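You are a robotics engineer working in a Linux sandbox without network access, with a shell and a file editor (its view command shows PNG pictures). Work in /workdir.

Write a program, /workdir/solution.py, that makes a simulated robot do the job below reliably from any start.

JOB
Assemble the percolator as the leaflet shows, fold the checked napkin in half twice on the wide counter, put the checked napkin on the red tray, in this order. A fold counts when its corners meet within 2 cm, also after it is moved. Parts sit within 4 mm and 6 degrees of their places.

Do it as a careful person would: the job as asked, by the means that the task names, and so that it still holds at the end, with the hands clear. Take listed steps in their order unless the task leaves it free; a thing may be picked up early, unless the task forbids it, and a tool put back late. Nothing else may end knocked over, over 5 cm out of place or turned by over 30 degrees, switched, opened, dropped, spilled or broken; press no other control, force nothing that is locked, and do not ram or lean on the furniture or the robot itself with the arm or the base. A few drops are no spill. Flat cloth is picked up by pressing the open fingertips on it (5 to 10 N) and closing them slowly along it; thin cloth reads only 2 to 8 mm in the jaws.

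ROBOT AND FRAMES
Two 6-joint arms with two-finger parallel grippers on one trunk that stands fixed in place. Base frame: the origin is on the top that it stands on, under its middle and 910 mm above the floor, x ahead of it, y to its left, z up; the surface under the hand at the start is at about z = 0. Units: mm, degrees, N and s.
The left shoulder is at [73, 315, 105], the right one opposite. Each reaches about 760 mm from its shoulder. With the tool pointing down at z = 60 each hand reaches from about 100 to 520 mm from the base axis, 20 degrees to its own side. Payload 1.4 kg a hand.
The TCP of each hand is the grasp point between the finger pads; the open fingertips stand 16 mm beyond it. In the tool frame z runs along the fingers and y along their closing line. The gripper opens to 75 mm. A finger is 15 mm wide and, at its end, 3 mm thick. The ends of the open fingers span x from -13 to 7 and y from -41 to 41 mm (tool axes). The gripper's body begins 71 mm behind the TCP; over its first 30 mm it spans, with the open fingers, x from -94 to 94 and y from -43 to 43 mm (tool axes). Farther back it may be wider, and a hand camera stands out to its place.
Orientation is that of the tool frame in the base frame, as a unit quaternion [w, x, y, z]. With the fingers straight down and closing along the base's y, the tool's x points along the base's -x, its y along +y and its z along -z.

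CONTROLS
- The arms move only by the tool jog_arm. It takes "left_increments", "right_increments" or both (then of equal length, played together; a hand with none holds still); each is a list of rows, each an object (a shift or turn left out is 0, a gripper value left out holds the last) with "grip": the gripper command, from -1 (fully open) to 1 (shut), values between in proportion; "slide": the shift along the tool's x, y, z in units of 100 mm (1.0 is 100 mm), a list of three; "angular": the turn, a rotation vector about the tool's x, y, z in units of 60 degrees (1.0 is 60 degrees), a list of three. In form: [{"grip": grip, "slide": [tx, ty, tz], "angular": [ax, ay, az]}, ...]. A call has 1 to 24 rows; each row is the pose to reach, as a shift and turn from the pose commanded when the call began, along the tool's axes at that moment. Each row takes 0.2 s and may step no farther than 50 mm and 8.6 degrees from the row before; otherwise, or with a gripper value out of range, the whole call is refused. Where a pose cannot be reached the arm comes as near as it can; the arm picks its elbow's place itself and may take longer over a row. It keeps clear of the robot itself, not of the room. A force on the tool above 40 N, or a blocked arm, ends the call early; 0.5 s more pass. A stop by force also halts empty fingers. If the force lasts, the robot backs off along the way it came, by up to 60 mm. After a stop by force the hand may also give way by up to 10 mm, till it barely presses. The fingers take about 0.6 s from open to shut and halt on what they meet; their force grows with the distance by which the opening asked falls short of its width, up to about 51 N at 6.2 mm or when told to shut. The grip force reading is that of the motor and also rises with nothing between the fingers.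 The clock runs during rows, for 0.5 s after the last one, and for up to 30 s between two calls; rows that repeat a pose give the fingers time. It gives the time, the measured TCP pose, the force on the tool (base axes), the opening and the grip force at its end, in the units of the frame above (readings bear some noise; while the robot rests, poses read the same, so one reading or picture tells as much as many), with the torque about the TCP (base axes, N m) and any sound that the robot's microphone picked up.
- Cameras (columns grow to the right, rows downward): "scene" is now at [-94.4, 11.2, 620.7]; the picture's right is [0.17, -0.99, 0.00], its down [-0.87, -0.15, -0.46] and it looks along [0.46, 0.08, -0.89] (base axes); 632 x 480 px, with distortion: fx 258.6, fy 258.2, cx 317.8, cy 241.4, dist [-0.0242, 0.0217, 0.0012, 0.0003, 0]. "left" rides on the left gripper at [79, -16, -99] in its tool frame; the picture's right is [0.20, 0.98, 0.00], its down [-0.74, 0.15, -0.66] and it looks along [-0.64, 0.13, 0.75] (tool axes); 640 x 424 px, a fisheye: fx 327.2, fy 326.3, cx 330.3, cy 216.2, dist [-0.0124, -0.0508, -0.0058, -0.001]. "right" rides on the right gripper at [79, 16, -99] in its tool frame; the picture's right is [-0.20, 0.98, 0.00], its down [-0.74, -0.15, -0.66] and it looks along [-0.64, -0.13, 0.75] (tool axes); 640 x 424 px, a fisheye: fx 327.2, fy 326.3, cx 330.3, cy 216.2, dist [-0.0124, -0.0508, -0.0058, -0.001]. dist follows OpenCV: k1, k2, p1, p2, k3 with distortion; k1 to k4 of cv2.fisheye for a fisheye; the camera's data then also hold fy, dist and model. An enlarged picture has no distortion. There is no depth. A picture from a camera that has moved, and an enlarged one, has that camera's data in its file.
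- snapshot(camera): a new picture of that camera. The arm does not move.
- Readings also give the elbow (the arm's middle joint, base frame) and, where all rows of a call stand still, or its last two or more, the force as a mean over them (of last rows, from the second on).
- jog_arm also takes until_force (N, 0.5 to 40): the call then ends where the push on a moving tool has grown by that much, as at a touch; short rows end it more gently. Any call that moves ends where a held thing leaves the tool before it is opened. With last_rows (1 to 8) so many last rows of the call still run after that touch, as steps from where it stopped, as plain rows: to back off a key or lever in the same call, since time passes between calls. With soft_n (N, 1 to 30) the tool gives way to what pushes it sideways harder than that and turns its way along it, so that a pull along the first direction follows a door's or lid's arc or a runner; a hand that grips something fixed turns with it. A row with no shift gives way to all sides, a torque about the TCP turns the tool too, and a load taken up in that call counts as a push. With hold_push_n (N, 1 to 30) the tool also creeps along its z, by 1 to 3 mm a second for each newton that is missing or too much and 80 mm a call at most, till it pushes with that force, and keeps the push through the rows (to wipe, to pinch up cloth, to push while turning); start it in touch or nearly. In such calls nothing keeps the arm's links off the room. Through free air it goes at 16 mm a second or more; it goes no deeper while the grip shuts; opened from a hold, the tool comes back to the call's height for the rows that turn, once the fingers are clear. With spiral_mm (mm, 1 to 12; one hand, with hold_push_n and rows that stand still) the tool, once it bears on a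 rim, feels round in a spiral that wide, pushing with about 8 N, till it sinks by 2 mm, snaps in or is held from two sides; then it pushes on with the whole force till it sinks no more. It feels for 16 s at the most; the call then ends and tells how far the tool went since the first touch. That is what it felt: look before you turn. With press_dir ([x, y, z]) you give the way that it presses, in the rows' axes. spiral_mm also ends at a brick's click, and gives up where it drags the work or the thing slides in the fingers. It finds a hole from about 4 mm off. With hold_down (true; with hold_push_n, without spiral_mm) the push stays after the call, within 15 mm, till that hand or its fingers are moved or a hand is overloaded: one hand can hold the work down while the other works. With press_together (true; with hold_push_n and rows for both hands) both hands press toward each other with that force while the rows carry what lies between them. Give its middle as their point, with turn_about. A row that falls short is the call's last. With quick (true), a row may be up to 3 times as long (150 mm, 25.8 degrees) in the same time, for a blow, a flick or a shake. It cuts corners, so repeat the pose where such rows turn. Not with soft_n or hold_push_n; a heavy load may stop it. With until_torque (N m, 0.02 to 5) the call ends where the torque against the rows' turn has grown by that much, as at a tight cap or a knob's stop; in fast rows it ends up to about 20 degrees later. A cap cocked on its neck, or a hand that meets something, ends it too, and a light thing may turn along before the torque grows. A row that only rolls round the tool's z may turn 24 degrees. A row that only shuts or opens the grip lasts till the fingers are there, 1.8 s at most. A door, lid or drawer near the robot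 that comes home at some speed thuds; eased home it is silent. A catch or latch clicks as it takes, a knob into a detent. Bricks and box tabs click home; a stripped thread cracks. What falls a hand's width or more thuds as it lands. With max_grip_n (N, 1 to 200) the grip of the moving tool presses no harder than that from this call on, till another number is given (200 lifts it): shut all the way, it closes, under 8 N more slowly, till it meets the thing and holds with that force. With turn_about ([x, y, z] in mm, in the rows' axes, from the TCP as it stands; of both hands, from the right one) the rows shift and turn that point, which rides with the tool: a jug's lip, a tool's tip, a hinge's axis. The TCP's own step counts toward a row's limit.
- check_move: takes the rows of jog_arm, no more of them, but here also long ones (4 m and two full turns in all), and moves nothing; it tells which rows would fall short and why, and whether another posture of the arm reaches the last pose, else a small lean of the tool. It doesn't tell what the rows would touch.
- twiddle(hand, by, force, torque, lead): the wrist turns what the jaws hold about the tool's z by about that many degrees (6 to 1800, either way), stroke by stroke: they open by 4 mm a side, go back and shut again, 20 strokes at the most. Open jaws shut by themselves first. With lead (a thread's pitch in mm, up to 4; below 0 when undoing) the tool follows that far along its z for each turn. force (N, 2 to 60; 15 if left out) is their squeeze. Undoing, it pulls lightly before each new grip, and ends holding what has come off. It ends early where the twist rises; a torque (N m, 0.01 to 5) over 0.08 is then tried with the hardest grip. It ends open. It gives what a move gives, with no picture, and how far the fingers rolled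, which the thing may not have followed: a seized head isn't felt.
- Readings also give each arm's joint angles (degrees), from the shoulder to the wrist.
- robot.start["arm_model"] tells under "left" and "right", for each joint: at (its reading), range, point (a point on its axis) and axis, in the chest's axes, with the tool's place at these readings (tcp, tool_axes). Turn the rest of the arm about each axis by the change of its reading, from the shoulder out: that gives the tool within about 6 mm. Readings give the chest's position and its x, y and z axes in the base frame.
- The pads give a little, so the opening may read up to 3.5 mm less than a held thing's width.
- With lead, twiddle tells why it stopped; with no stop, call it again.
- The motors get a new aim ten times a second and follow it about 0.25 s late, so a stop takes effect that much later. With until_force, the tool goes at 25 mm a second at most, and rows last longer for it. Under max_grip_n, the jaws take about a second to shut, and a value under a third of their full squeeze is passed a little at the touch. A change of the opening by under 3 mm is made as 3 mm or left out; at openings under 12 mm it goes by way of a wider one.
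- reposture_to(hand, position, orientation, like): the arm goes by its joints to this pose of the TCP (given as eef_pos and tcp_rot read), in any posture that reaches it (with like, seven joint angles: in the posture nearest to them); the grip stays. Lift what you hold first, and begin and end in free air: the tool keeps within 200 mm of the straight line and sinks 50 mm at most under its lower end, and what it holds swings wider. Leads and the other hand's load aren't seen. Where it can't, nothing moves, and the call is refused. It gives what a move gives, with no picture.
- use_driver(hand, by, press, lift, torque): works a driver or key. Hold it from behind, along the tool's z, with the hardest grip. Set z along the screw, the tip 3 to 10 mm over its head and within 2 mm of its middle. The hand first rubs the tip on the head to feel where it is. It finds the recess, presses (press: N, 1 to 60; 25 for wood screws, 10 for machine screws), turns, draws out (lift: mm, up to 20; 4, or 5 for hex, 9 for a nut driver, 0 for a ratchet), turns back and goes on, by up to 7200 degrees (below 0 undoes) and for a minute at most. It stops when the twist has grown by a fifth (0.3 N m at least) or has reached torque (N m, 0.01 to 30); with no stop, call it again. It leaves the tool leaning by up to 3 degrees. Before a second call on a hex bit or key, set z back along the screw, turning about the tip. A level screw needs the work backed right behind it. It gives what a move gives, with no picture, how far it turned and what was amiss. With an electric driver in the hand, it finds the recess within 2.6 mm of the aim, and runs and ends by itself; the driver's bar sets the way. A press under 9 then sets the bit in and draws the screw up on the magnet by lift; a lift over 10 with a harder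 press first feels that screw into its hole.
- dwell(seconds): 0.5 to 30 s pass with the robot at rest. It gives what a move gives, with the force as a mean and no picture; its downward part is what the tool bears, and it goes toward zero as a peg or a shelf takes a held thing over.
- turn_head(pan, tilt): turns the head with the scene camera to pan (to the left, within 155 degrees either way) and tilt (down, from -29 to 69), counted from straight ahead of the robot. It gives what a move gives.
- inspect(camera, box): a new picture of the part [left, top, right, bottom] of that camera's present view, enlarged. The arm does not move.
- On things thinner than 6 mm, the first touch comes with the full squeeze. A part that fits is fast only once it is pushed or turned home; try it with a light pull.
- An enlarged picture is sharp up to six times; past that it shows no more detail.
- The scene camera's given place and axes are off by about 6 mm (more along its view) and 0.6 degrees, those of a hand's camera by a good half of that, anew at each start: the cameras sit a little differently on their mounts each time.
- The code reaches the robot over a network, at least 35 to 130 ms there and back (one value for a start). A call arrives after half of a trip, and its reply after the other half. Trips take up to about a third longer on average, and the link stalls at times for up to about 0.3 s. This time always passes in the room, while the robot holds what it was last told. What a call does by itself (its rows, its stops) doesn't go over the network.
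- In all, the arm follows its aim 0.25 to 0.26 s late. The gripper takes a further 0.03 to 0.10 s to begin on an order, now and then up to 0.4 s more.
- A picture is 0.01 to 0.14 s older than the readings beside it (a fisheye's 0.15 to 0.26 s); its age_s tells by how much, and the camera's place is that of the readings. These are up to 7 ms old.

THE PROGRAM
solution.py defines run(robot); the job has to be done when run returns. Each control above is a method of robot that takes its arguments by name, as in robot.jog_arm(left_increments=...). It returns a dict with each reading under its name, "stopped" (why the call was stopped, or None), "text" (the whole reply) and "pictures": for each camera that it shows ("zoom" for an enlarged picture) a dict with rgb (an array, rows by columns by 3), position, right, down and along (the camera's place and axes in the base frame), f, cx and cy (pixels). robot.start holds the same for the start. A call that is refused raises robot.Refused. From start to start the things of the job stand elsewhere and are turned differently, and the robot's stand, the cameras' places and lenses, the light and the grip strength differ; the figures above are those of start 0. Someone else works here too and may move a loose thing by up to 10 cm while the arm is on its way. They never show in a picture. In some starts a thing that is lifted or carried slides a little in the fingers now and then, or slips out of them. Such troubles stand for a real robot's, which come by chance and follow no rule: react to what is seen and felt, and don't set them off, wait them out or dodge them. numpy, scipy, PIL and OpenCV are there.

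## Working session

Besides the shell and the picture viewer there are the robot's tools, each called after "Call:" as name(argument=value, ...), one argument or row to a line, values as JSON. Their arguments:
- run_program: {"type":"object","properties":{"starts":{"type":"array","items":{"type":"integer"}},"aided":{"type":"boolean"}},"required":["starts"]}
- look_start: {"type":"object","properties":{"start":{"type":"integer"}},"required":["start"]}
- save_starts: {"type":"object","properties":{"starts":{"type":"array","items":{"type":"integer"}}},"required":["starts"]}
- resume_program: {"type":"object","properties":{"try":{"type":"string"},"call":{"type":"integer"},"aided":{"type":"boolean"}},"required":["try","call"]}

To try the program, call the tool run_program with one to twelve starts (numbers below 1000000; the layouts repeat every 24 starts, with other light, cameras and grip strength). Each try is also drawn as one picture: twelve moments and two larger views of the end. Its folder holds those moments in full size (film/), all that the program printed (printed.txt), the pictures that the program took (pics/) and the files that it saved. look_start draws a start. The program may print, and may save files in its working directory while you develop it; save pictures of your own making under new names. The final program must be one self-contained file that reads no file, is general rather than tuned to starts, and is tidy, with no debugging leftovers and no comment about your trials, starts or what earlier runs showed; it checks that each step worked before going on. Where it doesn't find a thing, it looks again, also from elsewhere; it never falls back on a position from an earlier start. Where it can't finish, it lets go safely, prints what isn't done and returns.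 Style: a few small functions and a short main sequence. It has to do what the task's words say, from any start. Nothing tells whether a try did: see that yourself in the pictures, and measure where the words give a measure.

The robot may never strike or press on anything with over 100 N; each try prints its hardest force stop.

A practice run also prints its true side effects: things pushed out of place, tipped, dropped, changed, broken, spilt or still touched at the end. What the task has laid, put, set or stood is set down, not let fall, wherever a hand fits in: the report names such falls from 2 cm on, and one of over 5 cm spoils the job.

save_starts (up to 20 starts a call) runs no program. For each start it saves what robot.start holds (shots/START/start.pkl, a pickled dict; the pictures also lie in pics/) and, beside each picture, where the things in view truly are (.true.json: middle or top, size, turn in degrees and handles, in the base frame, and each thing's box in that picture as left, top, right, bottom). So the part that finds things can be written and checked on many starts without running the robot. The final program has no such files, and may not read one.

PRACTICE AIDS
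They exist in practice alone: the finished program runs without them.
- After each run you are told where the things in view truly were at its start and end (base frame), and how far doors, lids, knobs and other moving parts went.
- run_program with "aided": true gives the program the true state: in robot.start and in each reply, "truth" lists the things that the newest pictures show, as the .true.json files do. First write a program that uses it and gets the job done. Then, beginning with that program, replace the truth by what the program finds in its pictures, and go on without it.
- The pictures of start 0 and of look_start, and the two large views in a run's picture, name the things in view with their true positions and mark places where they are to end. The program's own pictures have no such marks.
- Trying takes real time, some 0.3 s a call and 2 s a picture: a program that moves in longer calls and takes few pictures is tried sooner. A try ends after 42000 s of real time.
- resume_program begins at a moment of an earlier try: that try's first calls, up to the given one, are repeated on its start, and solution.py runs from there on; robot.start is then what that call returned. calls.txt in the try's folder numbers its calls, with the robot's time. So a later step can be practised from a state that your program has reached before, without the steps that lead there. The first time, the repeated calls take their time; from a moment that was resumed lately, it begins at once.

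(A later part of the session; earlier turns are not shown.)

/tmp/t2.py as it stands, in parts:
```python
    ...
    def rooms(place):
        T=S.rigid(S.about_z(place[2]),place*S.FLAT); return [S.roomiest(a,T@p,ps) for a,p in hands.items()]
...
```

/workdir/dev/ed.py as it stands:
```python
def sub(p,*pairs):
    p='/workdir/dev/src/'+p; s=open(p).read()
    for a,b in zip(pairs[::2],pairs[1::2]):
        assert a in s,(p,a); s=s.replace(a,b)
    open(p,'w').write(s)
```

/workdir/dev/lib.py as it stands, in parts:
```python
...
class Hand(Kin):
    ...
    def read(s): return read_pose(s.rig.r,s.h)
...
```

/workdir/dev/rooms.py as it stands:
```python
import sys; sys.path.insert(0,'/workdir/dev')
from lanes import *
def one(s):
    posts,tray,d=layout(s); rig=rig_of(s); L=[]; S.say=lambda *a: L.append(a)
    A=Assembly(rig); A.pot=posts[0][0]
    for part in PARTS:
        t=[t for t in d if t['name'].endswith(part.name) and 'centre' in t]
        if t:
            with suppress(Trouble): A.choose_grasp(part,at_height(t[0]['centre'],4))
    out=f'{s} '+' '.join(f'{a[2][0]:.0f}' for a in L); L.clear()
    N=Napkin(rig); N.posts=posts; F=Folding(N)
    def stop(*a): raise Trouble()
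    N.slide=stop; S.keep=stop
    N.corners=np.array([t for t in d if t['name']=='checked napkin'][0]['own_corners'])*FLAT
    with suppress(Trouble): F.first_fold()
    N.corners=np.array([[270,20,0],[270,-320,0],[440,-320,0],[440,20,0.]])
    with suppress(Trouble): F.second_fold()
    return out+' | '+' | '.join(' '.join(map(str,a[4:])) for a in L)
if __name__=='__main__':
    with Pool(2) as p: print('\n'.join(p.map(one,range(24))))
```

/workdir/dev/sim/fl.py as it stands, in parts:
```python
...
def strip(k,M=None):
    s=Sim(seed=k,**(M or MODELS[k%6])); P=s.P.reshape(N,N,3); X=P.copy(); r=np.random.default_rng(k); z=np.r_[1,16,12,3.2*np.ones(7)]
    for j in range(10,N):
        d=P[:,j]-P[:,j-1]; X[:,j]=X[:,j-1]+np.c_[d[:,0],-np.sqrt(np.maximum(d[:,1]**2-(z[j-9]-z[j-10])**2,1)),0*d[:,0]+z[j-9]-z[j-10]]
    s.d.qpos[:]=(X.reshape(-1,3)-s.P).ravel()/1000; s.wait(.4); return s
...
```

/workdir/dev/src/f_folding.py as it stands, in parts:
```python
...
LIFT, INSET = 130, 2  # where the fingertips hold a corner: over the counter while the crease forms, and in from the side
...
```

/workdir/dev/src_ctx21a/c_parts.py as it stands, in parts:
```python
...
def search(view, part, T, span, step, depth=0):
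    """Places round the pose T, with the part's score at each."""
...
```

Call:
run_program(
  starts=[156,157,158,159,160,161,162,163,164,165,166,167],
  aided=true,
)

```text
start 156: the program ran to its end; ended at 677 s after 529 calls; force stops 0; side effects: none; picture: runs/157_start156/film.png
truly, at the start (base frame, mm): percolator middle [433.0, 56.0, 58.0], turned -111.0 degrees; pump stem middle [369.0, 349.0, 56.0], turned -7.0 degrees; coil spring middle [298.0, 301.0, 12.0], turned -7.0 degrees; coffee strainer middle [244.0, 371.0, 22.0], turned -7.0 degrees; spreader disc middle [228.0, 240.0, 10.0], turned -7.0 degrees; percolator lid middle [352.0, 232.0, 24.0], turned -7.0 degrees; checked napkin middle [359.0, -247.0, 0.0], its own corners [[177.0, -76.0, 1.0], [191.0, -419.0, 1.0], [532.0, -411.0, 1.0], [518.0, -68.0, 1.0]], 100% lying open; wide counter top [400.0, -30.0, 0.0], turned -90.0 degrees; red tray top [302.0, 297.0, 4.0], turned -7.0 degrees; red tray middle [302.0, 297.0, 6.0], turned -7.0 degrees; microwave door middle [481.0, -593.0, 144.0], turned to 0.0 degrees (shut 0.0, open 100.0); microwave time dial middle [236.0, -568.0, 149.0], turned to 0.0 degrees (shut 0.0, open 330.0); microwave stop button middle [258.0, -577.0, 47.0], slid to -0.0 (shut 0.0, open 2.0); microwave start button middle [214.0, -577.0, 47.0], slid to -0.0 (shut 0.0, open 2.0); splint basket middle [630.0, 580.0, 43.0], turned -180.0 degrees; percolator leaflet middle [723.0, 89.0, 133.0], turned -81.0 degrees
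truly, at the end (base frame, mm): percolator middle [434.0, 55.0, 58.0], turned -111.0 degrees; percolator lid middle [430.0, 46.0, 129.0], turned -28.0 degrees; checked napkin middle [305.0, 297.0, 10.0], its own corners [[297.0, 187.0, 6.0], [268.0, 198.0, 5.0], [259.0, 198.0, 6.0], [294.0, 186.0, 13.0]], 26% lying open; wide counter top [400.0, -30.0, 0.0], turned -90.0 degrees; red tray top [303.0, 292.0, 4.0], turned -7.0 degrees; microwave time dial middle [236.0, -568.0, 149.0], turned to 0.0 degrees (shut 0.0, open 330.0); red tray middle [303.0, 292.0, 6.0], turned -7.0 degrees; microwave door middle [481.0, -593.0, 144.0], turned to 0.0 degrees (shut 0.0, open 100.0); microwave stop button middle [258.0, -577.0, 47.0], slid to -0.0 (shut 0.0, open 2.0); microwave start button middle [214.0, -577.0, 47.0], slid to -0.0 (shut 0.0, open 2.0)
truly, parts that move: microwave door turns from 0 (shut) to 100 (open) degrees: 0 at the start, 0 to 0 on the way, 0 at the end; microwave time dial turns from 0 (shut) to 330 (open) degrees: 0 at the start, 0 to 0 on the way, 0 at the end; microwave stop button slides from 0 (shut) to 2 (open) mm: -0 at the start, -0 to -0 on the way, -0 at the end; microwave start button slides from 0 (shut) to 2 (open) mm: -0 at the start, -0 to -0 on the way, -0 at the end; microwave turntable turns from 0 (shut) to 90 (open) degrees: 0 at the start, 0 to 0 on the way, 0 at the end; toaster cancel button slides from 0 (shut) to 2 (open) mm: -0 at the start, -0 to -0 on the way, -0 at the end; toaster browning dial turns from 0 (shut) to 250 (open) degrees: 100 at the start, 100 to 100 on the way, 100 at the end; back bar stool seat turns from -90 (shut) to 90 (open) degrees: 0 at the start, 0 to 0 on the way, 0 at the end

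start 157: the program ran to its end; ended at 789 s after 610 calls; force stops 0; side effects: none; picture: runs/157_start157/film.png
truly, at the start (base frame, mm): percolator middle [338.0, 90.0, 58.0], turned 171.0 degrees; pump stem middle [395.0, 305.0, 56.0], turned -78.0 degrees; coil spring middle [327.0, 356.0, 12.0], turned -78.0 degrees; coffee strainer middle [375.0, 429.0, 22.0], turned -78.0 degrees; spreader disc middle [245.0, 402.0, 10.0], turned -78.0 degrees; percolator lid middle [279.0, 283.0, 24.0], turned -78.0 degrees; checked napkin middle [426.0, -171.0, 0.0], its own corners [[266.0, 22.0, 1.0], [237.0, -320.0, 1.0], [577.0, -355.0, 1.0], [606.0, -14.0, 1.0]], 100% lying open; wide counter top [400.0, 70.0, 0.0], turned -90.0 degrees; red tray top [324.0, 351.0, 4.0], turned -78.0 degrees; microwave door middle [481.0, -493.0, 144.0], turned to 0.0 degrees (shut 0.0, open 100.0); red tray middle [324.0, 351.0, 6.0], turned -78.0 degrees; microwave time dial middle [236.0, -468.0, 149.0], turned to 0.0 degrees (shut 0.0, open 330.0); microwave stop button middle [258.0, -477.0, 47.0], slid to -0.0 (shut 0.0, open 2.0); microwave start button middle [214.0, -477.0, 47.0], slid to -0.0 (shut 0.0, open 2.0); orange t-shirt middle [195.0, 794.0, 2.0], its own corners (two of the hem, then the upper outer ends) [[362.0, 1025.0, 2.0], [29.0, 1025.0, 2.0], [-57.0, 679.0, 3.0], [447.0, 679.0, 3.0]], the middle of its top edge [195.0, 591.0, 2.0], 100% lying open; microwave turntable middle [472.0, -663.0, 49.0], turned to 0.0 degrees (shut 0.0, open 90.0)
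truly, at the end (base frame, mm): percolator middle [338.0, 93.0, 58.0], turned 167.0 degrees; percolator lid middle [329.0, 95.0, 129.0], turned -127.0 degrees; checked napkin middle [313.0, 336.0, 9.0], its own corners [[423.0, 294.0, 7.0], [398.0, 276.0, 5.0], [395.0, 268.0, 6.0], [408.0, 288.0, 9.0]], 27% lying open; red tray top [324.0, 349.0, 4.0], turned -78.0 degrees; microwave time dial middle [236.0, -468.0, 149.0], turned to 0.0 degrees (shut 0.0, open 330.0); microwave door middle [481.0, -493.0, 144.0], turned to 0.0 degrees (shut 0.0, open 100.0); red tray middle [324.0, 349.0, 6.0], turned -78.0 degrees; microwave stop button middle [258.0, -477.0, 47.0], slid to -0.0 (shut 0.0, open 2.0); microwave start button middle [214.0, -477.0, 47.0], slid to -0.0 (shut 0.0, open 2.0); glass dish middle [425.0, -678.0, 296.0], turned 180.0 degrees; percolator leaflet middle [661.0, 281.0, 133.0], turned -90.0 degrees
truly, parts that move: microwave door turns from 0 (shut) to 100 (open) degrees: 0 at the start, 0 to 0 on the way, 0 at the end; microwave time dial turns from 0 (shut) to 330 (open) degrees: 0 at the start, 0 to 0 on the way, 0 at the end; microwave stop button slides from 0 (shut) to 2 (open) mm: -0 at the start, -0 to -0 on the way, -0 at the end; microwave start button slides from 0 (shut) to 2 (open) mm: -0 at the start, -0 to -0 on the way, -0 at the end; microwave turntable turns from 0 (shut) to 90 (open) degrees: 0 at the start, 0 to 0 on the way, 0 at the end; toaster cancel button slides from 0 (shut) to 2 (open) mm: -0 at the start, -0 to -0 on the way, -0 at the end; toaster browning dial turns from 0 (shut) to 250 (open) degrees: 100 at the start, 100 to 100 on the way, 100 at the end; toaster lever slides from 0 (shut) to 76 (open) mm: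 -0 at the start, -0 to -0 on the way, -0 at the end
Trying again: the napkin is not where it was seen

start 158: the program ran to its end; ended at 806 s after 652 calls; force stops 0; side effects: none; picture: runs/157_start158/film.png
truly, at the start (base frame, mm): percolator middle [438.0, 12.0, 58.0], turned 94.0 degrees; pump stem middle [498.0, 330.0, 56.0], turned 14.0 degrees; coil spring middle [449.0, 260.0, 12.0], turned 14.0 degrees; coffee strainer middle [374.0, 305.0, 22.0], turned 14.0 degrees; spreader disc middle [406.0, 177.0, 10.0], turned 14.0 degrees; percolator lid middle [524.0, 215.0, 24.0], turned 14.0 degrees; checked napkin middle [421.0, -301.0, 0.0], its own corners [[258.0, -111.0, 1.0], [235.0, -453.0, 1.0], [575.0, -483.0, 1.0], [599.0, -141.0, 1.0]], 100% lying open; wide counter top [400.0, -30.0, 0.0], turned -90.0 degrees; red tray top [454.0, 257.0, 4.0], turned 14.0 degrees; red tray middle [454.0, 257.0, 6.0], turned 14.0 degrees; microwave door middle [481.0, -593.0, 144.0], turned to 0.0 degrees (shut 0.0, open 100.0); microwave time dial middle [236.0, -568.0, 149.0], turned to 0.0 degrees (shut 0.0, open 330.0); microwave stop button middle [258.0, -577.0, 47.0], slid to -0.0 (shut 0.0, open 2.0); microwave start button middle [214.0, -577.0, 47.0], slid to -0.0 (shut 0.0, open 2.0); splint basket middle [630.0, 580.0, 43.0], turned -180.0 degrees; percolator leaflet middle [737.0, -13.0, 133.0], turned -90.0 degrees
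truly, at the end (base frame, mm): percolator middle [452.0, 1.0, 58.0], turned 94.0 degrees; percolator lid middle [452.0, 11.0, 129.0], turned -11.0 degrees; checked napkin middle [441.0, 248.0, 8.0], its own corners [[390.0, 155.0, 18.0], [371.0, 164.0, 5.0], [366.0, 167.0, 6.0], [379.0, 154.0, 14.0]], 28% lying open; wide counter top [400.0, -30.0, 0.0], turned -90.0 degrees; red tray top [454.0, 257.0, 4.0], turned 14.0 degrees; microwave time dial middle [236.0, -568.0, 149.0], turned to 0.0 degrees (shut 0.0, open 330.0); red tray middle [454.0, 257.0, 6.0], turned 14.0 degrees; microwave door middle [481.0, -593.0, 144.0], turned to 0.0 degrees (shut 0.0, open 100.0); microwave stop button middle [258.0, -577.0, 47.0], slid to -0.0 (shut 0.0, open 2.0); microwave start button middle [214.0, -577.0, 47.0], slid to -0.0 (shut 0.0, open 2.0)
truly, parts that move: microwave door turns from 0 (shut) to 100 (open) degrees: 0 at the start, 0 to 0 on the way, 0 at the end; microwave time dial turns from 0 (shut) to 330 (open) degrees: 0 at the start, 0 to 0 on the way, 0 at the end; microwave stop button slides from 0 (shut) to 2 (open) mm: -0 at the start, -0 to -0 on the way, -0 at the end; microwave start button slides from 0 (shut) to 2 (open) mm: -0 at the start, -0 to -0 on the way, -0 at the end; toaster cancel button slides from 0 (shut) to 2 (open) mm: -0 at the start, -0 to -0 on the way, -0 at the end; microwave turntable turns from 0 (shut) to 90 (open) degrees: 0 at the start, 0 to 0 on the way, 0 at the end; toaster browning dial turns from 0 (shut) to 250 (open) degrees: 100 at the start, 100 to 100 on the way, 100 at the end
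Trying again: the napkin is not where it was seen

start 159: the program ran to its end; ended at 662 s after 539 calls; force stops 0; side effects: none; picture: runs/157_start159/film.png
truly, at the start (base frame, mm): percolator middle [431.0, 76.0, 58.0], turned 178.0 degrees; pump stem middle [247.0, 307.0, 56.0], turned -166.0 degrees; coil spring middle [296.0, 377.0, 12.0], turned -166.0 degrees; coffee strainer middle [371.0, 331.0, 22.0], turned -166.0 degrees; spreader disc middle [340.0, 459.0, 10.0], turned -166.0 degrees; percolator lid middle [222.0, 422.0, 24.0], turned -166.0 degrees; checked napkin middle [406.0, -187.0, 0.0], its own corners [[267.0, 22.0, 1.0], [203.0, -315.0, 1.0], [537.0, -386.0, 1.0], [602.0, -49.0, 1.0]], 100% lying open; wide counter top [400.0, 70.0, 0.0], turned -90.0 degrees; red tray top [292.0, 380.0, 4.0], turned -166.0 degrees; red tray middle [292.0, 380.0, 6.0], turned -166.0 degrees; microwave door middle [481.0, -493.0, 144.0], turned to 0.0 degrees (shut 0.0, open 100.0); microwave time dial middle [236.0, -468.0, 149.0], turned to 0.0 degrees (shut 0.0, open 330.0); microwave stop button middle [258.0, -477.0, 47.0], slid to -0.0 (shut 0.0, open 2.0); microwave start button middle [214.0, -477.0, 47.0], slid to -0.0 (shut 0.0, open 2.0); orange t-shirt middle [195.0, 794.0, 2.0], its own corners (two of the hem, then the upper outer ends) [[362.0, 1025.0, 2.0], [29.0, 1025.0, 2.0], [-57.0, 679.0, 3.0], [447.0, 679.0, 3.0]], the middle of its top edge [195.0, 591.0, 2.0], 100% lying open; microwave turntable middle [472.0, -663.0, 49.0], turned to 0.0 degrees (shut 0.0, open 90.0)
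truly, at the end (base frame, mm): percolator middle [431.0, 75.0, 58.0], turned 179.0 degrees; percolator lid middle [422.0, 75.0, 129.0], turned 94.0 degrees; checked napkin middle [281.0, 368.0, 9.0], its own corners [[248.0, 264.0, 12.0], [235.0, 267.0, 5.0], [227.0, 267.0, 6.0], [241.0, 266.0, 15.0]], 27% lying open; wide counter top [400.0, 70.0, 0.0], turned -90.0 degrees; red tray top [291.0, 380.0, 4.0], turned -166.0 degrees; microwave time dial middle [236.0, -468.0, 149.0], turned to 0.0 degrees (shut 0.0, open 330.0); microwave door middle [481.0, -493.0, 144.0], turned to 0.0 degrees (shut 0.0, open 100.0); red tray middle [291.0, 380.0, 6.0], turned -166.0 degrees; microwave stop button middle [258.0, -477.0, 47.0], slid to -0.0 (shut 0.0, open 2.0); microwave start button middle [214.0, -477.0, 47.0], slid to -0.0 (shut 0.0, open 2.0); glass dish middle [425.0, -678.0, 296.0], turned 180.0 degrees
truly, parts that move: microwave door turns from 0 (shut) to 100 (open) degrees: 0 at the start, 0 to 0 on the way, 0 at the end; microwave time dial turns from 0 (shut) to 330 (open) degrees: 0 at the start, 0 to 0 on the way, 0 at the end; microwave stop button slides from 0 (shut) to 2 (open) mm: -0 at the start, -0 to -0 on the way, -0 at the end; microwave start button slides from 0 (shut) to 2 (open) mm: -0 at the start, -0 to -0 on the way, -0 at the end; microwave turntable turns from 0 (shut) to 90 (open) degrees: 0 at the start, 0 to 0 on the way, 0 at the end; toaster cancel button slides from 0 (shut) to 2 (open) mm: -0 at the start, -0 to -0 on the way, -0 at the end; toaster browning dial turns from 0 (shut) to 250 (open) degrees: 100 at the start, 100 to 100 on the way, 100 at the end; toaster lever slides from 0 (shut) to 76 (open) mm: -0 at the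 start, -0 to -0 on the way, -0 at the end

start 160: the program ran to its end; ended at 656 s after 519 calls; force stops 0; side effects: none; picture: runs/157_start160/film.png
truly, at the start (base frame, mm): percolator middle [419.0, 35.0, 58.0], turned -173.0 degrees; pump stem middle [414.0, 209.0, 56.0], turned -82.0 degrees; coil spring middle [350.0, 265.0, 12.0], turned -82.0 degrees; coffee strainer middle [403.0, 335.0, 22.0], turned -82.0 degrees; spreader disc middle [272.0, 317.0, 10.0], turned -82.0 degrees; percolator lid middle [296.0, 195.0, 24.0], turned -82.0 degrees; checked napkin middle [323.0, -234.0, 0.0], its own corners [[143.0, -59.0, 1.0], [152.0, -402.0, 1.0], [494.0, -401.0, 1.0], [485.0, -58.0, 1.0]], 100% lying open; wide counter top [350.0, -30.0, 0.0], turned -90.0 degrees; red tray top [346.0, 261.0, 4.0], turned -82.0 degrees; red tray middle [346.0, 261.0, 6.0], turned -82.0 degrees; microwave door middle [431.0, -593.0, 144.0], turned to 0.0 degrees (shut 0.0, open 100.0); percolator leaflet middle [646.0, 113.0, 133.0], turned -83.0 degrees; microwave time dial middle [186.0, -568.0, 149.0], turned to 0.0 degrees (shut 0.0, open 330.0); microwave stop button middle [208.0, -577.0, 47.0], slid to -0.0 (shut 0.0, open 2.0); splint basket middle [580.0, 580.0, 43.0], turned -180.0 degrees; microwave start button middle [164.0, -577.0, 47.0], slid to -0.0 (shut 0.0, open 2.0)
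truly, at the end (base frame, mm): percolator middle [419.0, 36.0, 58.0], turned -174.0 degrees; percolator lid middle [409.0, 35.0, 129.0], turned -96.0 degrees; checked napkin middle [346.0, 278.0, 9.0], its own corners [[272.0, 200.0, 7.0], [237.0, 197.0, 5.0], [239.0, 203.0, 6.0], [351.0, 237.0, 6.0]], 29% lying open; wide counter top [350.0, -30.0, 0.0], turned -90.0 degrees; red tray top [346.0, 261.0, 4.0], turned -82.0 degrees; microwave time dial middle [186.0, -568.0, 149.0], turned to 0.0 degrees (shut 0.0, open 330.0); red tray middle [346.0, 261.0, 6.0], turned -82.0 degrees; microwave door middle [431.0, -593.0, 144.0], turned to 0.0 degrees (shut 0.0, open 100.0); microwave stop button middle [208.0, -577.0, 47.0], slid to -0.0 (shut 0.0, open 2.0)
truly, parts that move: microwave door turns from 0 (shut) to 100 (open) degrees: 0 at the start, 0 to 0 on the way, 0 at the end; microwave time dial turns from 0 (shut) to 330 (open) degrees: 0 at the start, 0 to 0 on the way, 0 at the end; microwave stop button slides from 0 (shut) to 2 (open) mm: -0 at the start, -0 to -0 on the way, -0 at the end; microwave start button slides from 0 (shut) to 2 (open) mm: -0 at the start, -0 to -0 on the way, -0 at the end; microwave turntable turns from 0 (shut) to 90 (open) degrees: 0 at the start, 0 to 0 on the way, 0 at the end; back bar stool seat turns from -90 (shut) to 90 (open) degrees: 0 at the start, 0 to 0 on the way, 0 at the end; toaster cancel button slides from 0 (shut) to 2 (open) mm: -0 at the start, -0 to -0 on the way, -0 at the end

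start 161: the program ran to its end; ended at 637 s after 526 calls; force stops 0; side effects: none; picture: runs/157_start161/film.png
truly, at the start (base frame, mm): percolator middle [354.0, 130.0, 58.0], turned -171.0 degrees; pump stem middle [406.0, 272.0, 56.0], turned -91.0 degrees; coil spring middle [351.0, 337.0, 12.0], turned -91.0 degrees; coffee strainer middle [414.0, 398.0, 22.0], turned -91.0 degrees; spreader disc middle [282.0, 400.0, 10.0], turned -91.0 degrees; percolator lid middle [288.0, 276.0, 24.0], turned -91.0 degrees; checked napkin middle [415.0, -180.0, 0.0], its own corners [[209.0, -39.0, 1.0], [275.0, -375.0, 1.0], [612.0, -316.0, 1.0], [545.0, 21.0, 1.0]], 100% lying open; wide counter top [400.0, 70.0, 0.0], turned -90.0 degrees; red tray top [347.0, 333.0, 4.0], turned -91.0 degrees; red tray middle [347.0, 333.0, 6.0], turned -91.0 degrees; microwave door middle [481.0, -493.0, 144.0], turned to 0.0 degrees (shut 0.0, open 100.0); microwave time dial middle [236.0, -468.0, 149.0], turned to 0.0 degrees (shut 0.0, open 330.0); microwave stop button middle [258.0, -477.0, 47.0], slid to -0.0 (shut 0.0, open 2.0); microwave start button middle [214.0, -477.0, 47.0], slid to -0.0 (shut 0.0, open 2.0); percolator leaflet middle [708.0, 161.0, 133.0], turned -84.0 degrees; microwave turntable middle [472.0, -663.0, 49.0], turned to 0.0 degrees (shut 0.0, open 90.0)
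truly, at the end (base frame, mm): percolator middle [355.0, 131.0, 58.0], turned -172.0 degrees; percolator lid middle [345.0, 130.0, 129.0], turned -117.0 degrees; checked napkin middle [343.0, 345.0, 8.0], its own corners [[263.0, 269.0, 8.0], [265.0, 263.0, 5.0], [258.0, 271.0, 5.0], [253.0, 279.0, 10.0]], 26% lying open; wide counter top [400.0, 70.0, 0.0], turned -90.0 degrees; red tray top [334.0, 330.0, 4.0], turned -83.0 degrees; microwave time dial middle [236.0, -468.0, 149.0], turned to 0.0 degrees (shut 0.0, open 330.0); microwave door middle [481.0, -493.0, 144.0], turned to 0.0 degrees (shut 0.0, open 100.0); red tray middle [334.0, 330.0, 6.0], turned -83.0 degrees; microwave stop button middle [258.0, -477.0, 47.0], slid to -0.0 (shut 0.0, open 2.0); microwave start button middle [214.0, -477.0, 47.0], slid to -0.0 (shut 0.0, open 2.0); glass dish middle [425.0, -678.0, 296.0], turned 180.0 degrees
truly, parts that move: microwave door turns from 0 (shut) to 100 (open) degrees: 0 at the start, 0 to 0 on the way, 0 at the end; microwave time dial turns from 0 (shut) to 330 (open) degrees: 0 at the start, 0 to 0 on the way, 0 at the end; microwave stop button slides from 0 (shut) to 2 (open) mm: -0 at the start, -0 to -0 on the way, -0 at the end; microwave start button slides from 0 (shut) to 2 (open) mm: -0 at the start, -0 to -0 on the way, -0 at the end; microwave turntable turns from 0 (shut) to 90 (open) degrees: 0 at the start, 0 to 0 on the way, 0 at the end; toaster cancel button slides from 0 (shut) to 2 (open) mm: -0 at the start, -0 to -0 on the way, -0 at the end; toaster browning dial turns from 0 (shut) to 250 (open) degrees: 100 at the start, 100 to 100 on the way, 100 at the end; back bar stool seat turns from -90 (shut) to 90 (open) degrees: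 0 at the start, 0 to 0 on the way, 0 at the end

start 162: the program ran to its end; ended at 574 s after 436 calls; force stops 0; side effects: none; picture: runs/157_start162/film.png
truly, at the start (base frame, mm): percolator middle [439.0, 66.0, 58.0], turned 9.0 degrees; pump stem middle [260.0, 223.0, 56.0], turned -161.0 degrees; coil spring middle [303.0, 296.0, 12.0], turned -161.0 degrees; coffee strainer middle [381.0, 257.0, 22.0], turned -161.0 degrees; spreader disc middle [339.0, 382.0, 10.0], turned -161.0 degrees; percolator lid middle [224.0, 335.0, 24.0], turned -161.0 degrees; checked napkin middle [376.0, -256.0, 0.0], its own corners [[175.0, -107.0, 1.0], [229.0, -446.0, 1.0], [568.0, -398.0, 1.0], [513.0, -60.0, 1.0]], 100% lying open; wide counter top [400.0, 20.0, 0.0], turned -90.0 degrees; red tray top [297.0, 299.0, 4.0], turned -161.0 degrees; red tray middle [297.0, 299.0, 6.0], turned -161.0 degrees; microwave door middle [481.0, -543.0, 144.0], turned to 0.0 degrees (shut 0.0, open 100.0); microwave time dial middle [236.0, -518.0, 149.0], turned to 0.0 degrees (shut 0.0, open 330.0); microwave stop button middle [258.0, -527.0, 47.0], slid to -0.0 (shut 0.0, open 2.0); percolator leaflet middle [680.0, 210.0, 133.0], turned -99.0 degrees; microwave start button middle [214.0, -527.0, 47.0], slid to -0.0 (shut 0.0, open 2.0); splint basket middle [630.0, 630.0, 43.0], turned -180.0 degrees
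truly, at the end (base frame, mm): percolator middle [439.0, 65.0, 58.0], turned 9.0 degrees; percolator lid middle [449.0, 66.0, 129.0], turned 108.0 degrees; checked napkin middle [297.0, 306.0, 11.0], its own corners [[258.0, 226.0, 22.0], [294.0, 203.0, 5.0], [283.0, 197.0, 6.0], [246.0, 229.0, 16.0]], 24% lying open; wide counter top [400.0, 20.0, 0.0], turned -90.0 degrees; red tray top [298.0, 299.0, 4.0], turned -161.0 degrees; microwave time dial middle [236.0, -518.0, 149.0], turned to 0.0 degrees (shut 0.0, open 330.0); microwave door middle [481.0, -543.0, 144.0], turned to 0.0 degrees (shut 0.0, open 100.0); red tray middle [298.0, 299.0, 6.0], turned -161.0 degrees; microwave stop button middle [258.0, -527.0, 47.0], slid to -0.0 (shut 0.0, open 2.0); microwave start button middle [214.0, -527.0, 47.0], slid to -0.0 (shut 0.0, open 2.0); glass dish middle [425.0, -728.0, 296.0], turned 180.0 degrees
truly, parts that move: microwave door turns from 0 (shut) to 100 (open) degrees: 0 at the start, 0 to 0 on the way, 0 at the end; microwave time dial turns from 0 (shut) to 330 (open) degrees: 0 at the start, 0 to 0 on the way, 0 at the end; microwave stop button slides from 0 (shut) to 2 (open) mm: -0 at the start, -0 to -0 on the way, -0 at the end; microwave start button slides from 0 (shut) to 2 (open) mm: -0 at the start, -0 to -0 on the way, -0 at the end; microwave turntable turns from 0 (shut) to 90 (open) degrees: 0 at the start, 0 to 0 on the way, 0 at the end; toaster cancel button slides from 0 (shut) to 2 (open) mm: -0 at the start, -0 to -0 on the way, -0 at the end; toaster browning dial turns from 0 (shut) to 250 (open) degrees: 100 at the start, 100 to 100 on the way, 100 at the end
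Trying again: stopped in row 4 (left hand): the held thing left the tool; the commanded pose is now the measured one

start 163: the program ran to its end; ended at 673 s after 505 calls; force stops 0; side effects: none; picture: runs/157_start163/film.png
truly, at the start (base frame, mm): percolator middle [388.0, 103.0, 58.0], turned 166.0 degrees; pump stem middle [425.0, 286.0, 56.0], turned -82.0 degrees; coil spring middle [360.0, 342.0, 12.0], turned -82.0 degrees; coffee strainer middle [413.0, 412.0, 22.0], turned -82.0 degrees; spreader disc middle [282.0, 393.0, 10.0], turned -82.0 degrees; percolator lid middle [308.0, 271.0, 24.0], turned -82.0 degrees; checked napkin middle [341.0, -131.0, 0.0], its own corners [[161.0, 43.0, 1.0], [171.0, -301.0, 1.0], [512.0, -297.0, 1.0], [503.0, 46.0, 1.0]], 100% lying open; wide counter top [400.0, 70.0, 0.0], turned -90.0 degrees; red tray top [357.0, 337.0, 4.0], turned -82.0 degrees; red tray middle [357.0, 337.0, 6.0], turned -82.0 degrees; microwave door middle [481.0, -493.0, 144.0], turned to 0.0 degrees (shut 0.0, open 100.0); microwave time dial middle [236.0, -468.0, 149.0], turned to 0.0 degrees (shut 0.0, open 330.0); microwave stop button middle [258.0, -477.0, 47.0], slid to -0.0 (shut 0.0, open 2.0); percolator leaflet middle [654.0, 266.0, 133.0], turned -99.0 degrees; microwave start button middle [214.0, -477.0, 47.0], slid to -0.0 (shut 0.0, open 2.0); microwave turntable middle [472.0, -663.0, 49.0], turned to 0.0 degrees (shut 0.0, open 90.0)
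truly, at the end (base frame, mm): percolator middle [388.0, 105.0, 58.0], turned 165.0 degrees; percolator lid middle [379.0, 108.0, 129.0], turned -106.0 degrees; checked napkin middle [351.0, 340.0, 9.0], its own corners [[288.0, 248.0, 6.0], [277.0, 256.0, 5.0], [269.0, 264.0, 5.0], [276.0, 253.0, 7.0]], 27% lying open; wide counter top [400.0, 70.0, 0.0], turned -90.0 degrees; red tray top [357.0, 337.0, 4.0], turned -82.0 degrees; microwave time dial middle [236.0, -468.0, 149.0], turned to 0.0 degrees (shut 0.0, open 330.0); microwave door middle [481.0, -493.0, 144.0], turned to 0.0 degrees (shut 0.0, open 100.0); red tray middle [357.0, 337.0, 6.0], turned -82.0 degrees; microwave stop button middle [258.0, -477.0, 47.0], slid to -0.0 (shut 0.0, open 2.0); microwave start button middle [214.0, -477.0, 47.0], slid to -0.0 (shut 0.0, open 2.0); glass dish middle [425.0, -678.0, 296.0], turned 180.0 degrees; percolator leaflet middle [654.0, 266.0, 133.0], turned -99.0 degrees
truly, parts that move: microwave door turns from 0 (shut) to 100 (open) degrees: 0 at the start, 0 to 0 on the way, 0 at the end; microwave time dial turns from 0 (shut) to 330 (open) degrees: 0 at the start, 0 to 0 on the way, 0 at the end; microwave stop button slides from 0 (shut) to 2 (open) mm: -0 at the start, -0 to -0 on the way, -0 at the end; microwave start button slides from 0 (shut) to 2 (open) mm: -0 at the start, -0 to -0 on the way, -0 at the end; microwave turntable turns from 0 (shut) to 90 (open) degrees: 0 at the start, 0 to 0 on the way, 0 at the end; toaster cancel button slides from 0 (shut) to 2 (open) mm: -0 at the start, -0 to -0 on the way, -0 at the end; toaster browning dial turns from 0 (shut) to 250 (open) degrees: 100 at the start, 100 to 100 on the way, 100 at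 the end; back bar stool seat turns from -90 (shut) to 90 (open) degrees: 0 at the start, 0 to 0 on the way, 0 at the end

start 164: the program ran to its end; ended at 752 s after 606 calls; force stops 0; side effects: none; picture: runs/157_start164/film.png
truly, at the start (base frame, mm): percolator middle [371.0, 115.0, 58.0], turned -5.0 degrees; pump stem middle [443.0, 285.0, 56.0], turned -95.0 degrees; coil spring middle [392.0, 354.0, 12.0], turned -95.0 degrees; coffee strainer middle [459.0, 410.0, 22.0], turned -95.0 degrees; spreader disc middle [328.0, 421.0, 10.0], turned -95.0 degrees; percolator lid middle [325.0, 297.0, 24.0], turned -95.0 degrees; checked napkin middle [362.0, -205.0, 0.0], its own corners [[216.0, -2.0, 1.0], [164.0, -341.0, 1.0], [500.0, -399.0, 1.0], [553.0, -60.0, 1.0]], 100% lying open; wide counter top [400.0, 70.0, 0.0], turned -90.0 degrees; red tray top [388.0, 350.0, 4.0], turned -95.0 degrees; red tray middle [388.0, 350.0, 6.0], turned -95.0 degrees; microwave door middle [481.0, -493.0, 144.0], turned to 0.0 degrees (shut 0.0, open 100.0); microwave time dial middle [236.0, -468.0, 149.0], turned to 0.0 degrees (shut 0.0, open 330.0); microwave stop button middle [258.0, -477.0, 47.0], slid to -0.0 (shut 0.0, open 2.0); microwave start button middle [214.0, -477.0, 47.0], slid to -0.0 (shut 0.0, open 2.0); percolator leaflet middle [692.0, 249.0, 133.0], turned -83.0 degrees; microwave turntable middle [472.0, -663.0, 49.0], turned to 0.0 degrees (shut 0.0, open 90.0)
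truly, at the end (base frame, mm): percolator middle [372.0, 115.0, 58.0], turned -5.0 degrees; percolator lid middle [382.0, 114.0, 129.0], turned -129.0 degrees; checked napkin middle [387.0, 356.0, 10.0], its own corners [[303.0, 288.0, 10.0], [312.0, 274.0, 5.0], [309.0, 276.0, 6.0], [331.0, 299.0, 18.0]], 25% lying open; wide counter top [400.0, 70.0, 0.0], turned -90.0 degrees; red tray top [388.0, 348.0, 4.0], turned -95.0 degrees; microwave time dial middle [236.0, -468.0, 149.0], turned to 0.0 degrees (shut 0.0, open 330.0); microwave door middle [481.0, -493.0, 144.0], turned to 0.0 degrees (shut 0.0, open 100.0); microwave stop button middle [258.0, -477.0, 47.0], slid to -0.0 (shut 0.0, open 2.0); microwave start button middle [214.0, -477.0, 47.0], slid to -0.0 (shut 0.0, open 2.0); red tray middle [388.0, 348.0, 6.0], turned -95.0 degrees; glass dish middle [425.0, -678.0, 296.0], turned 180.0 degrees
truly, parts that move: microwave door turns from 0 (shut) to 100 (open) degrees: 0 at the start, 0 to 0 on the way, 0 at the end; microwave time dial turns from 0 (shut) to 330 (open) degrees: 0 at the start, 0 to 0 on the way, 0 at the end; microwave stop button slides from 0 (shut) to 2 (open) mm: -0 at the start, -0 to -0 on the way, -0 at the end; microwave start button slides from 0 (shut) to 2 (open) mm: -0 at the start, -0 to -0 on the way, -0 at the end; microwave turntable turns from 0 (shut) to 90 (open) degrees: 0 at the start, 0 to 0 on the way, 0 at the end; toaster cancel button slides from 0 (shut) to 2 (open) mm: -0 at the start, -0 to -0 on the way, -0 at the end; toaster lever slides from 0 (shut) to 76 (open) mm: -0 at the start, -0 to -0 on the way, -0 at the end; toaster browning dial turns from 0 (shut) to 250 (open) degrees: 100 at the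 start, 100 to 100 on the way, 100 at the end
Trying again: the pot is not where it was seen

start 165: the program ran to its end; ended at 149 s after 136 calls; force stops 0; side effects: none; picture: runs/157_start165/film.png
truly, at the start (base frame, mm): percolator middle [325.0, 61.0, 58.0], turned -16.0 degrees; pump stem middle [387.0, 220.0, 56.0], turned -103.0 degrees; coil spring middle [347.0, 295.0, 12.0], turned -103.0 degrees; coffee strainer middle [421.0, 341.0, 22.0], turned -103.0 degrees; spreader disc middle [293.0, 371.0, 10.0], turned -103.0 degrees; percolator lid middle [273.0, 248.0, 24.0], turned -103.0 degrees; checked napkin middle [341.0, -267.0, 0.0], its own corners [[171.0, -83.0, 1.0], [161.0, -426.0, 1.0], [502.0, -443.0, 1.0], [512.0, -100.0, 1.0]], 100% lying open; wide counter top [400.0, -30.0, 0.0], turned -90.0 degrees; red tray top [342.0, 292.0, 4.0], turned -103.0 degrees; red tray middle [342.0, 292.0, 6.0], turned -103.0 degrees; microwave door middle [481.0, -593.0, 144.0], turned to 0.0 degrees (shut 0.0, open 100.0); microwave time dial middle [236.0, -568.0, 149.0], turned to 0.0 degrees (shut 0.0, open 330.0); microwave stop button middle [258.0, -577.0, 47.0], slid to -0.0 (shut 0.0, open 2.0); microwave start button middle [214.0, -577.0, 47.0], slid to -0.0 (shut 0.0, open 2.0); percolator leaflet middle [683.0, 84.0, 133.0], turned -89.0 degrees; splint basket middle [630.0, 580.0, 43.0], turned -180.0 degrees
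truly, at the end (base frame, mm): percolator middle [322.0, 64.0, 58.0], turned -16.0 degrees; pump stem middle [333.0, 62.0, 56.0], turned -132.0 degrees; coffee strainer middle [334.0, 62.0, 66.0], turned -152.0 degrees; spreader disc middle [293.0, 371.0, 10.0], turned -103.0 degrees; percolator lid middle [273.0, 248.0, 24.0], turned -103.0 degrees; checked napkin middle [341.0, -267.0, 0.0], its own corners [[171.0, -83.0, 1.0], [161.0, -426.0, 1.0], [502.0, -443.0, 1.0], [512.0, -100.0, 1.0]], 100% lying open; wide counter top [400.0, -30.0, 0.0], turned -90.0 degrees; red tray top [342.0, 292.0, 4.0], turned -103.0 degrees; microwave time dial middle [236.0, -568.0, 149.0], turned to 0.0 degrees (shut 0.0, open 330.0); red tray middle [342.0, 292.0, 6.0], turned -103.0 degrees; microwave door middle [481.0, -593.0, 144.0], turned to 0.0 degrees (shut 0.0, open 100.0); microwave stop button middle [258.0, -577.0, 47.0], slid to -0.0 (shut 0.0, open 2.0); microwave start button middle [214.0, -577.0, 47.0], slid to -0.0 (shut 0.0, open 2.0)
truly, parts that move: microwave door turns from 0 (shut) to 100 (open) degrees: 0 at the start, 0 to 0 on the way, 0 at the end; microwave time dial turns from 0 (shut) to 330 (open) degrees: 0 at the start, 0 to 0 on the way, 0 at the end; microwave stop button slides from 0 (shut) to 2 (open) mm: -0 at the start, -0 to -0 on the way, -0 at the end; microwave start button slides from 0 (shut) to 2 (open) mm: -0 at the start, -0 to -0 on the way, -0 at the end
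Stopping, as the strainer is not in its place. Not done: assemble the percolator, fold the napkin, fold it again, put it on the tray.

start 166: the program ran to its end; ended at 648 s after 528 calls; force stops 0; side effects: none; picture: runs/157_start166/film.png
truly, at the start (base frame, mm): percolator middle [402.0, 104.0, 58.0], turned -158.0 degrees; pump stem middle [337.0, 450.0, 56.0], turned 35.0 degrees; coil spring middle [316.0, 368.0, 12.0], turned 35.0 degrees; coffee strainer middle [230.0, 383.0, 22.0], turned 35.0 degrees; spreader disc middle [305.0, 275.0, 10.0], turned 35.0 degrees; percolator lid middle [403.0, 352.0, 24.0], turned 35.0 degrees; checked napkin middle [356.0, -162.0, 0.0], its own corners [[171.0, 7.0, 1.0], [190.0, -336.0, 1.0], [531.0, -324.0, 1.0], [513.0, 19.0, 1.0]], 100% lying open; wide counter top [400.0, 70.0, 0.0], turned -90.0 degrees; red tray top [322.0, 367.0, 4.0], turned 35.0 degrees; microwave door middle [481.0, -493.0, 144.0], turned to 0.0 degrees (shut 0.0, open 100.0); red tray middle [322.0, 367.0, 6.0], turned 35.0 degrees; microwave time dial middle [236.0, -468.0, 149.0], turned to 0.0 degrees (shut 0.0, open 330.0); microwave stop button middle [258.0, -477.0, 47.0], slid to -0.0 (shut 0.0, open 2.0); microwave start button middle [214.0, -477.0, 47.0], slid to -0.0 (shut 0.0, open 2.0); orange t-shirt middle [195.0, 794.0, 2.0], its own corners (two of the hem, then the upper outer ends) [[362.0, 1025.0, 2.0], [29.0, 1025.0, 2.0], [-57.0, 679.0, 3.0], [447.0, 679.0, 3.0]], the middle of its top edge [195.0, 591.0, 2.0], 100% lying open; microwave turntable middle [472.0, -663.0, 49.0], turned to 0.0 degrees (shut 0.0, open 90.0)
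truly, at the end (base frame, mm): percolator middle [403.0, 103.0, 58.0], turned -158.0 degrees; percolator lid middle [394.0, 100.0, 129.0], turned -4.0 degrees; checked napkin middle [326.0, 360.0, 9.0], its own corners [[302.0, 252.0, 7.0], [292.0, 255.0, 5.0], [283.0, 255.0, 5.0], [289.0, 262.0, 15.0]], 26% lying open; wide counter top [400.0, 70.0, 0.0], turned -90.0 degrees; red tray top [325.0, 360.0, 4.0], turned 35.0 degrees; microwave time dial middle [236.0, -468.0, 149.0], turned to 0.0 degrees (shut 0.0, open 330.0); microwave door middle [481.0, -493.0, 144.0], turned to 0.0 degrees (shut 0.0, open 100.0); red tray middle [325.0, 360.0, 6.0], turned 35.0 degrees; microwave stop button middle [258.0, -477.0, 47.0], slid to -0.0 (shut 0.0, open 2.0); microwave start button middle [214.0, -477.0, 47.0], slid to -0.0 (shut 0.0, open 2.0); glass dish middle [425.0, -678.0, 296.0], turned 180.0 degrees
truly, parts that move: microwave door turns from 0 (shut) to 100 (open) degrees: 0 at the start, 0 to 0 on the way, 0 at the end; microwave time dial turns from 0 (shut) to 330 (open) degrees: 0 at the start, 0 to 0 on the way, 0 at the end; microwave stop button slides from 0 (shut) to 2 (open) mm: -0 at the start, -0 to -0 on the way, -0 at the end; microwave start button slides from 0 (shut) to 2 (open) mm: -0 at the start, -0 to -0 on the way, -0 at the end; microwave turntable turns from 0 (shut) to 90 (open) degrees: 0 at the start, 0 to 0 on the way, 0 at the end; toaster cancel button slides from 0 (shut) to 2 (open) mm: -0 at the start, -0 to -0 on the way, -0 at the end; toaster browning dial turns from 0 (shut) to 250 (open) degrees: 100 at the start, 100 to 100 on the way, 100 at the end; toaster lever slides from 0 (shut) to 76 (open) mm: -0 at the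 start, -0 to -0 on the way, -0 at the end

start 167: the program ran to its end; ended at 455 s after 361 calls; force stops 0; side effects: none; picture: runs/157_start167/film.png
truly, at the start (base frame, mm): percolator middle [350.0, 80.0, 58.0], turned 179.0 degrees; pump stem middle [251.0, 299.0, 56.0], turned 170.0 degrees; coil spring middle [323.0, 344.0, 12.0], turned 170.0 degrees; coffee strainer middle [374.0, 272.0, 22.0], turned 170.0 degrees; spreader disc middle [396.0, 403.0, 10.0], turned 170.0 degrees; percolator lid middle [272.0, 415.0, 24.0], turned 170.0 degrees; checked napkin middle [400.0, -146.0, 0.0], its own corners [[220.0, 28.0, 1.0], [229.0, -316.0, 1.0], [571.0, -312.0, 1.0], [562.0, 31.0, 1.0]], 100% lying open; wide counter top [400.0, 70.0, 0.0], turned -90.0 degrees; red tray top [320.0, 348.0, 4.0], turned 170.0 degrees; red tray middle [320.0, 348.0, 6.0], turned 170.0 degrees; microwave door middle [481.0, -493.0, 144.0], turned to 0.0 degrees (shut 0.0, open 100.0); microwave time dial middle [236.0, -468.0, 149.0], turned to 0.0 degrees (shut 0.0, open 330.0); microwave stop button middle [258.0, -477.0, 47.0], slid to -0.0 (shut 0.0, open 2.0); microwave start button middle [214.0, -477.0, 47.0], slid to -0.0 (shut 0.0, open 2.0); percolator leaflet middle [717.0, 97.0, 133.0], turned -101.0 degrees; microwave turntable middle [472.0, -663.0, 49.0], turned to 0.0 degrees (shut 0.0, open 90.0)
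truly, at the end (base frame, mm): percolator middle [350.0, 82.0, 58.0], turned 176.0 degrees; percolator lid middle [340.0, 82.0, 129.0], turned 104.0 degrees; checked napkin middle [291.0, -202.0, 2.0], its own corners [[476.0, -265.0, 1.0], [135.0, -279.0, 1.0], [110.0, -275.0, 1.0], [438.0, -295.0, 1.0]], 56% lying open; wide counter top [400.0, 70.0, 0.0], turned -90.0 degrees; red tray top [320.0, 348.0, 4.0], turned 170.0 degrees; microwave time dial middle [236.0, -468.0, 149.0], turned to 0.0 degrees (shut 0.0, open 330.0); microwave door middle [481.0, -493.0, 144.0], turned to 0.0 degrees (shut 0.0, open 100.0); microwave stop button middle [258.0, -477.0, 47.0], slid to -0.0 (shut 0.0, open 2.0); red tray middle [320.0, 348.0, 6.0], turned 170.0 degrees; microwave start button middle [214.0, -477.0, 47.0], slid to -0.0 (shut 0.0, open 2.0); glass dish middle [425.0, -678.0, 296.0], turned 180.0 degrees
truly, parts that move: microwave door turns from 0 (shut) to 100 (open) degrees: 0 at the start, 0 to 0 on the way, 0 at the end; microwave time dial turns from 0 (shut) to 330 (open) degrees: 0 at the start, 0 to 0 on the way, 0 at the end; microwave stop button slides from 0 (shut) to 2 (open) mm: -0 at the start, -0 to -0 on the way, -0 at the end; microwave start button slides from 0 (shut) to 2 (open) mm: -0 at the start, -0 to -0 on the way, -0 at the end; microwave turntable turns from 0 (shut) to 90 (open) degrees: 0 at the start, 0 to 0 on the way, 0 at the end; toaster cancel button slides from 0 (shut) to 2 (open) mm: -0 at the start, -0 to -0 on the way, -0 at the end; toaster browning dial turns from 0 (shut) to 250 (open) degrees: 100 at the start, 100 to 100 on the way, 100 at the end
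Trying again: the pump stem is not where it was seen
Trying again: the pump stem is not where it was seen
Trying again: the napkin is not where it was seen
Trying again: the napkin is not where it was seen
Trying again: the napkin is not where it was seen
Stopping, as the napkin is not where it was seen. Not done: fold it again, put it on the tray.
```

```bash
cd /workdir
cat > sum.py <<'E'
import sys,re
for d in sys.argv[1:]:
    L=open(d+'/out.txt').read().split('\n'); o=[d.split('start')[1]]; last=None
    try: o+=[l[12:50] for l in open(d+'/asm.txt').read().split('\n') if l.startswith('TROUBLE')]
    except: pass
    for l in L:
        if l.startswith(('TROUBLE','FAILED','REFUSED')): o.append(l[:110])
        elif l.startswith('scrape'): m=re.search(r'\)\] (\S+) (\S+)',l); o.append(l[7]+m[2])
        elif l.startswith('lay'): o.append(' '.join(x.split(':')[1] for x in l.split()[1:]))
        elif l.startswith('squeezed'): o.append('sq'+l[9:12]); last=-9
        elif l.startswith('look') and 'gaps' in l:
            g=[int(x) for x in re.search(r'gaps([ \d]*)',l)[1].split()]
            if len(g)==2 and last is None: o.append(f'f1 {max(g)}'); last=-9
            if len(g)==2: n=l.split('#')[1]
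            if len(g)==6 and abs(max(g)-last)>1:
                import numpy as np; C=np.array(eval(re.search(r'\[\[.*\]\]',l)[0]))
                o.append(f'G{max(g)}'+(str((C[[0,3,2]]-C[1]).tolist()).replace(' ','')+f'@{n.strip()},'+l.split('# ')[1])*(not any(x.startswith('G') for x in o))); last=max(g)
    print(' | '.join(o))
E
python3 sum.py runs/157_*
```

```text
156 | f1 12 | r50 | l46 | 247/128 32=7,11 | G40[[18,-26],[16,-25],[-10,3]]@322,396 | sq2.9 | G40
157 | f1 16 | r9 | r50 | TROUBLE fold the napkin is not where it was seen | r43 | l15 | l35 | 230/126 28=-4,-12 | G37[[12,-13],[17,-18],[-9,6]]@318,414 | G39 | G30 | G27 | sq7.3 | G38
158 | f1 10 | r53 | TROUBLE fold the napkin is not where it was seen | r50 | l6 | l30 | 237/125 33=-1,-8 | G32[[18,0],[8,-3],[-6,3]]@394,492 | G34 | sq2.8 | G28
159 | f1 9 | r51 | l41 | 238/127 33=2,8 | G21[[11,3],[8,2],[-8,3]]@324,393 | sq2.9 | G23
160 | f1 37 | r42 | l-7 | l43 | 250/125 18=1,11 | G123[[7,2],[108,60],[0,6]]@293,387 | G115 | sq3.6 | G121
161 | f1 12 | r54 | l47 | 242/128 31=1,1 | G23[[-7,10],[-18,13],[-11,5]]@320,393 | G21 | sq7.0 | G21
162 | stopped in row 4 (left hand): the held | f1 14 | r46 | l41 | 243/127 28=-2,-6 | G58[[-19,52],[-26,51],[-11,1]]@263,338 | G61 | sq6.7 | G56
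163 | f1 12 | r51 | l43 | 233/129 27=-0,-6 | G26[[2,-16],[-5,-12],[-9,8]]@288,360 | sq2.8 | G25
164 | the pot is not where it was seen | f1 8 | r43 | l46 | 247/128 20=-13,-13 136/122 34=-5,-5 | G51[[-16,48],[5,45],[-9,-1]]@371,464 | G40 | G32 | sq2.0 | G34
165 | FAILED the strainer is not in its place
166 | f1 10 | r42 | l41 | 244/128 26=-2,-4 | G15[[1,-2],[-1,11],[-9,3]]@306,383 | sq3.5 | G19
167 | the pump stem is not where it was seen | the pump stem is not where it was seen | f1 45 | r-5 | TROUBLE fold the napkin is not where it was seen | TROUBLE fold the napkin is not where it was seen | TROUBLE fold the napkin is not where it was seen | TROUBLE fold the napkin is not where it was seen | FAILED the napkin is not where it was seen
```

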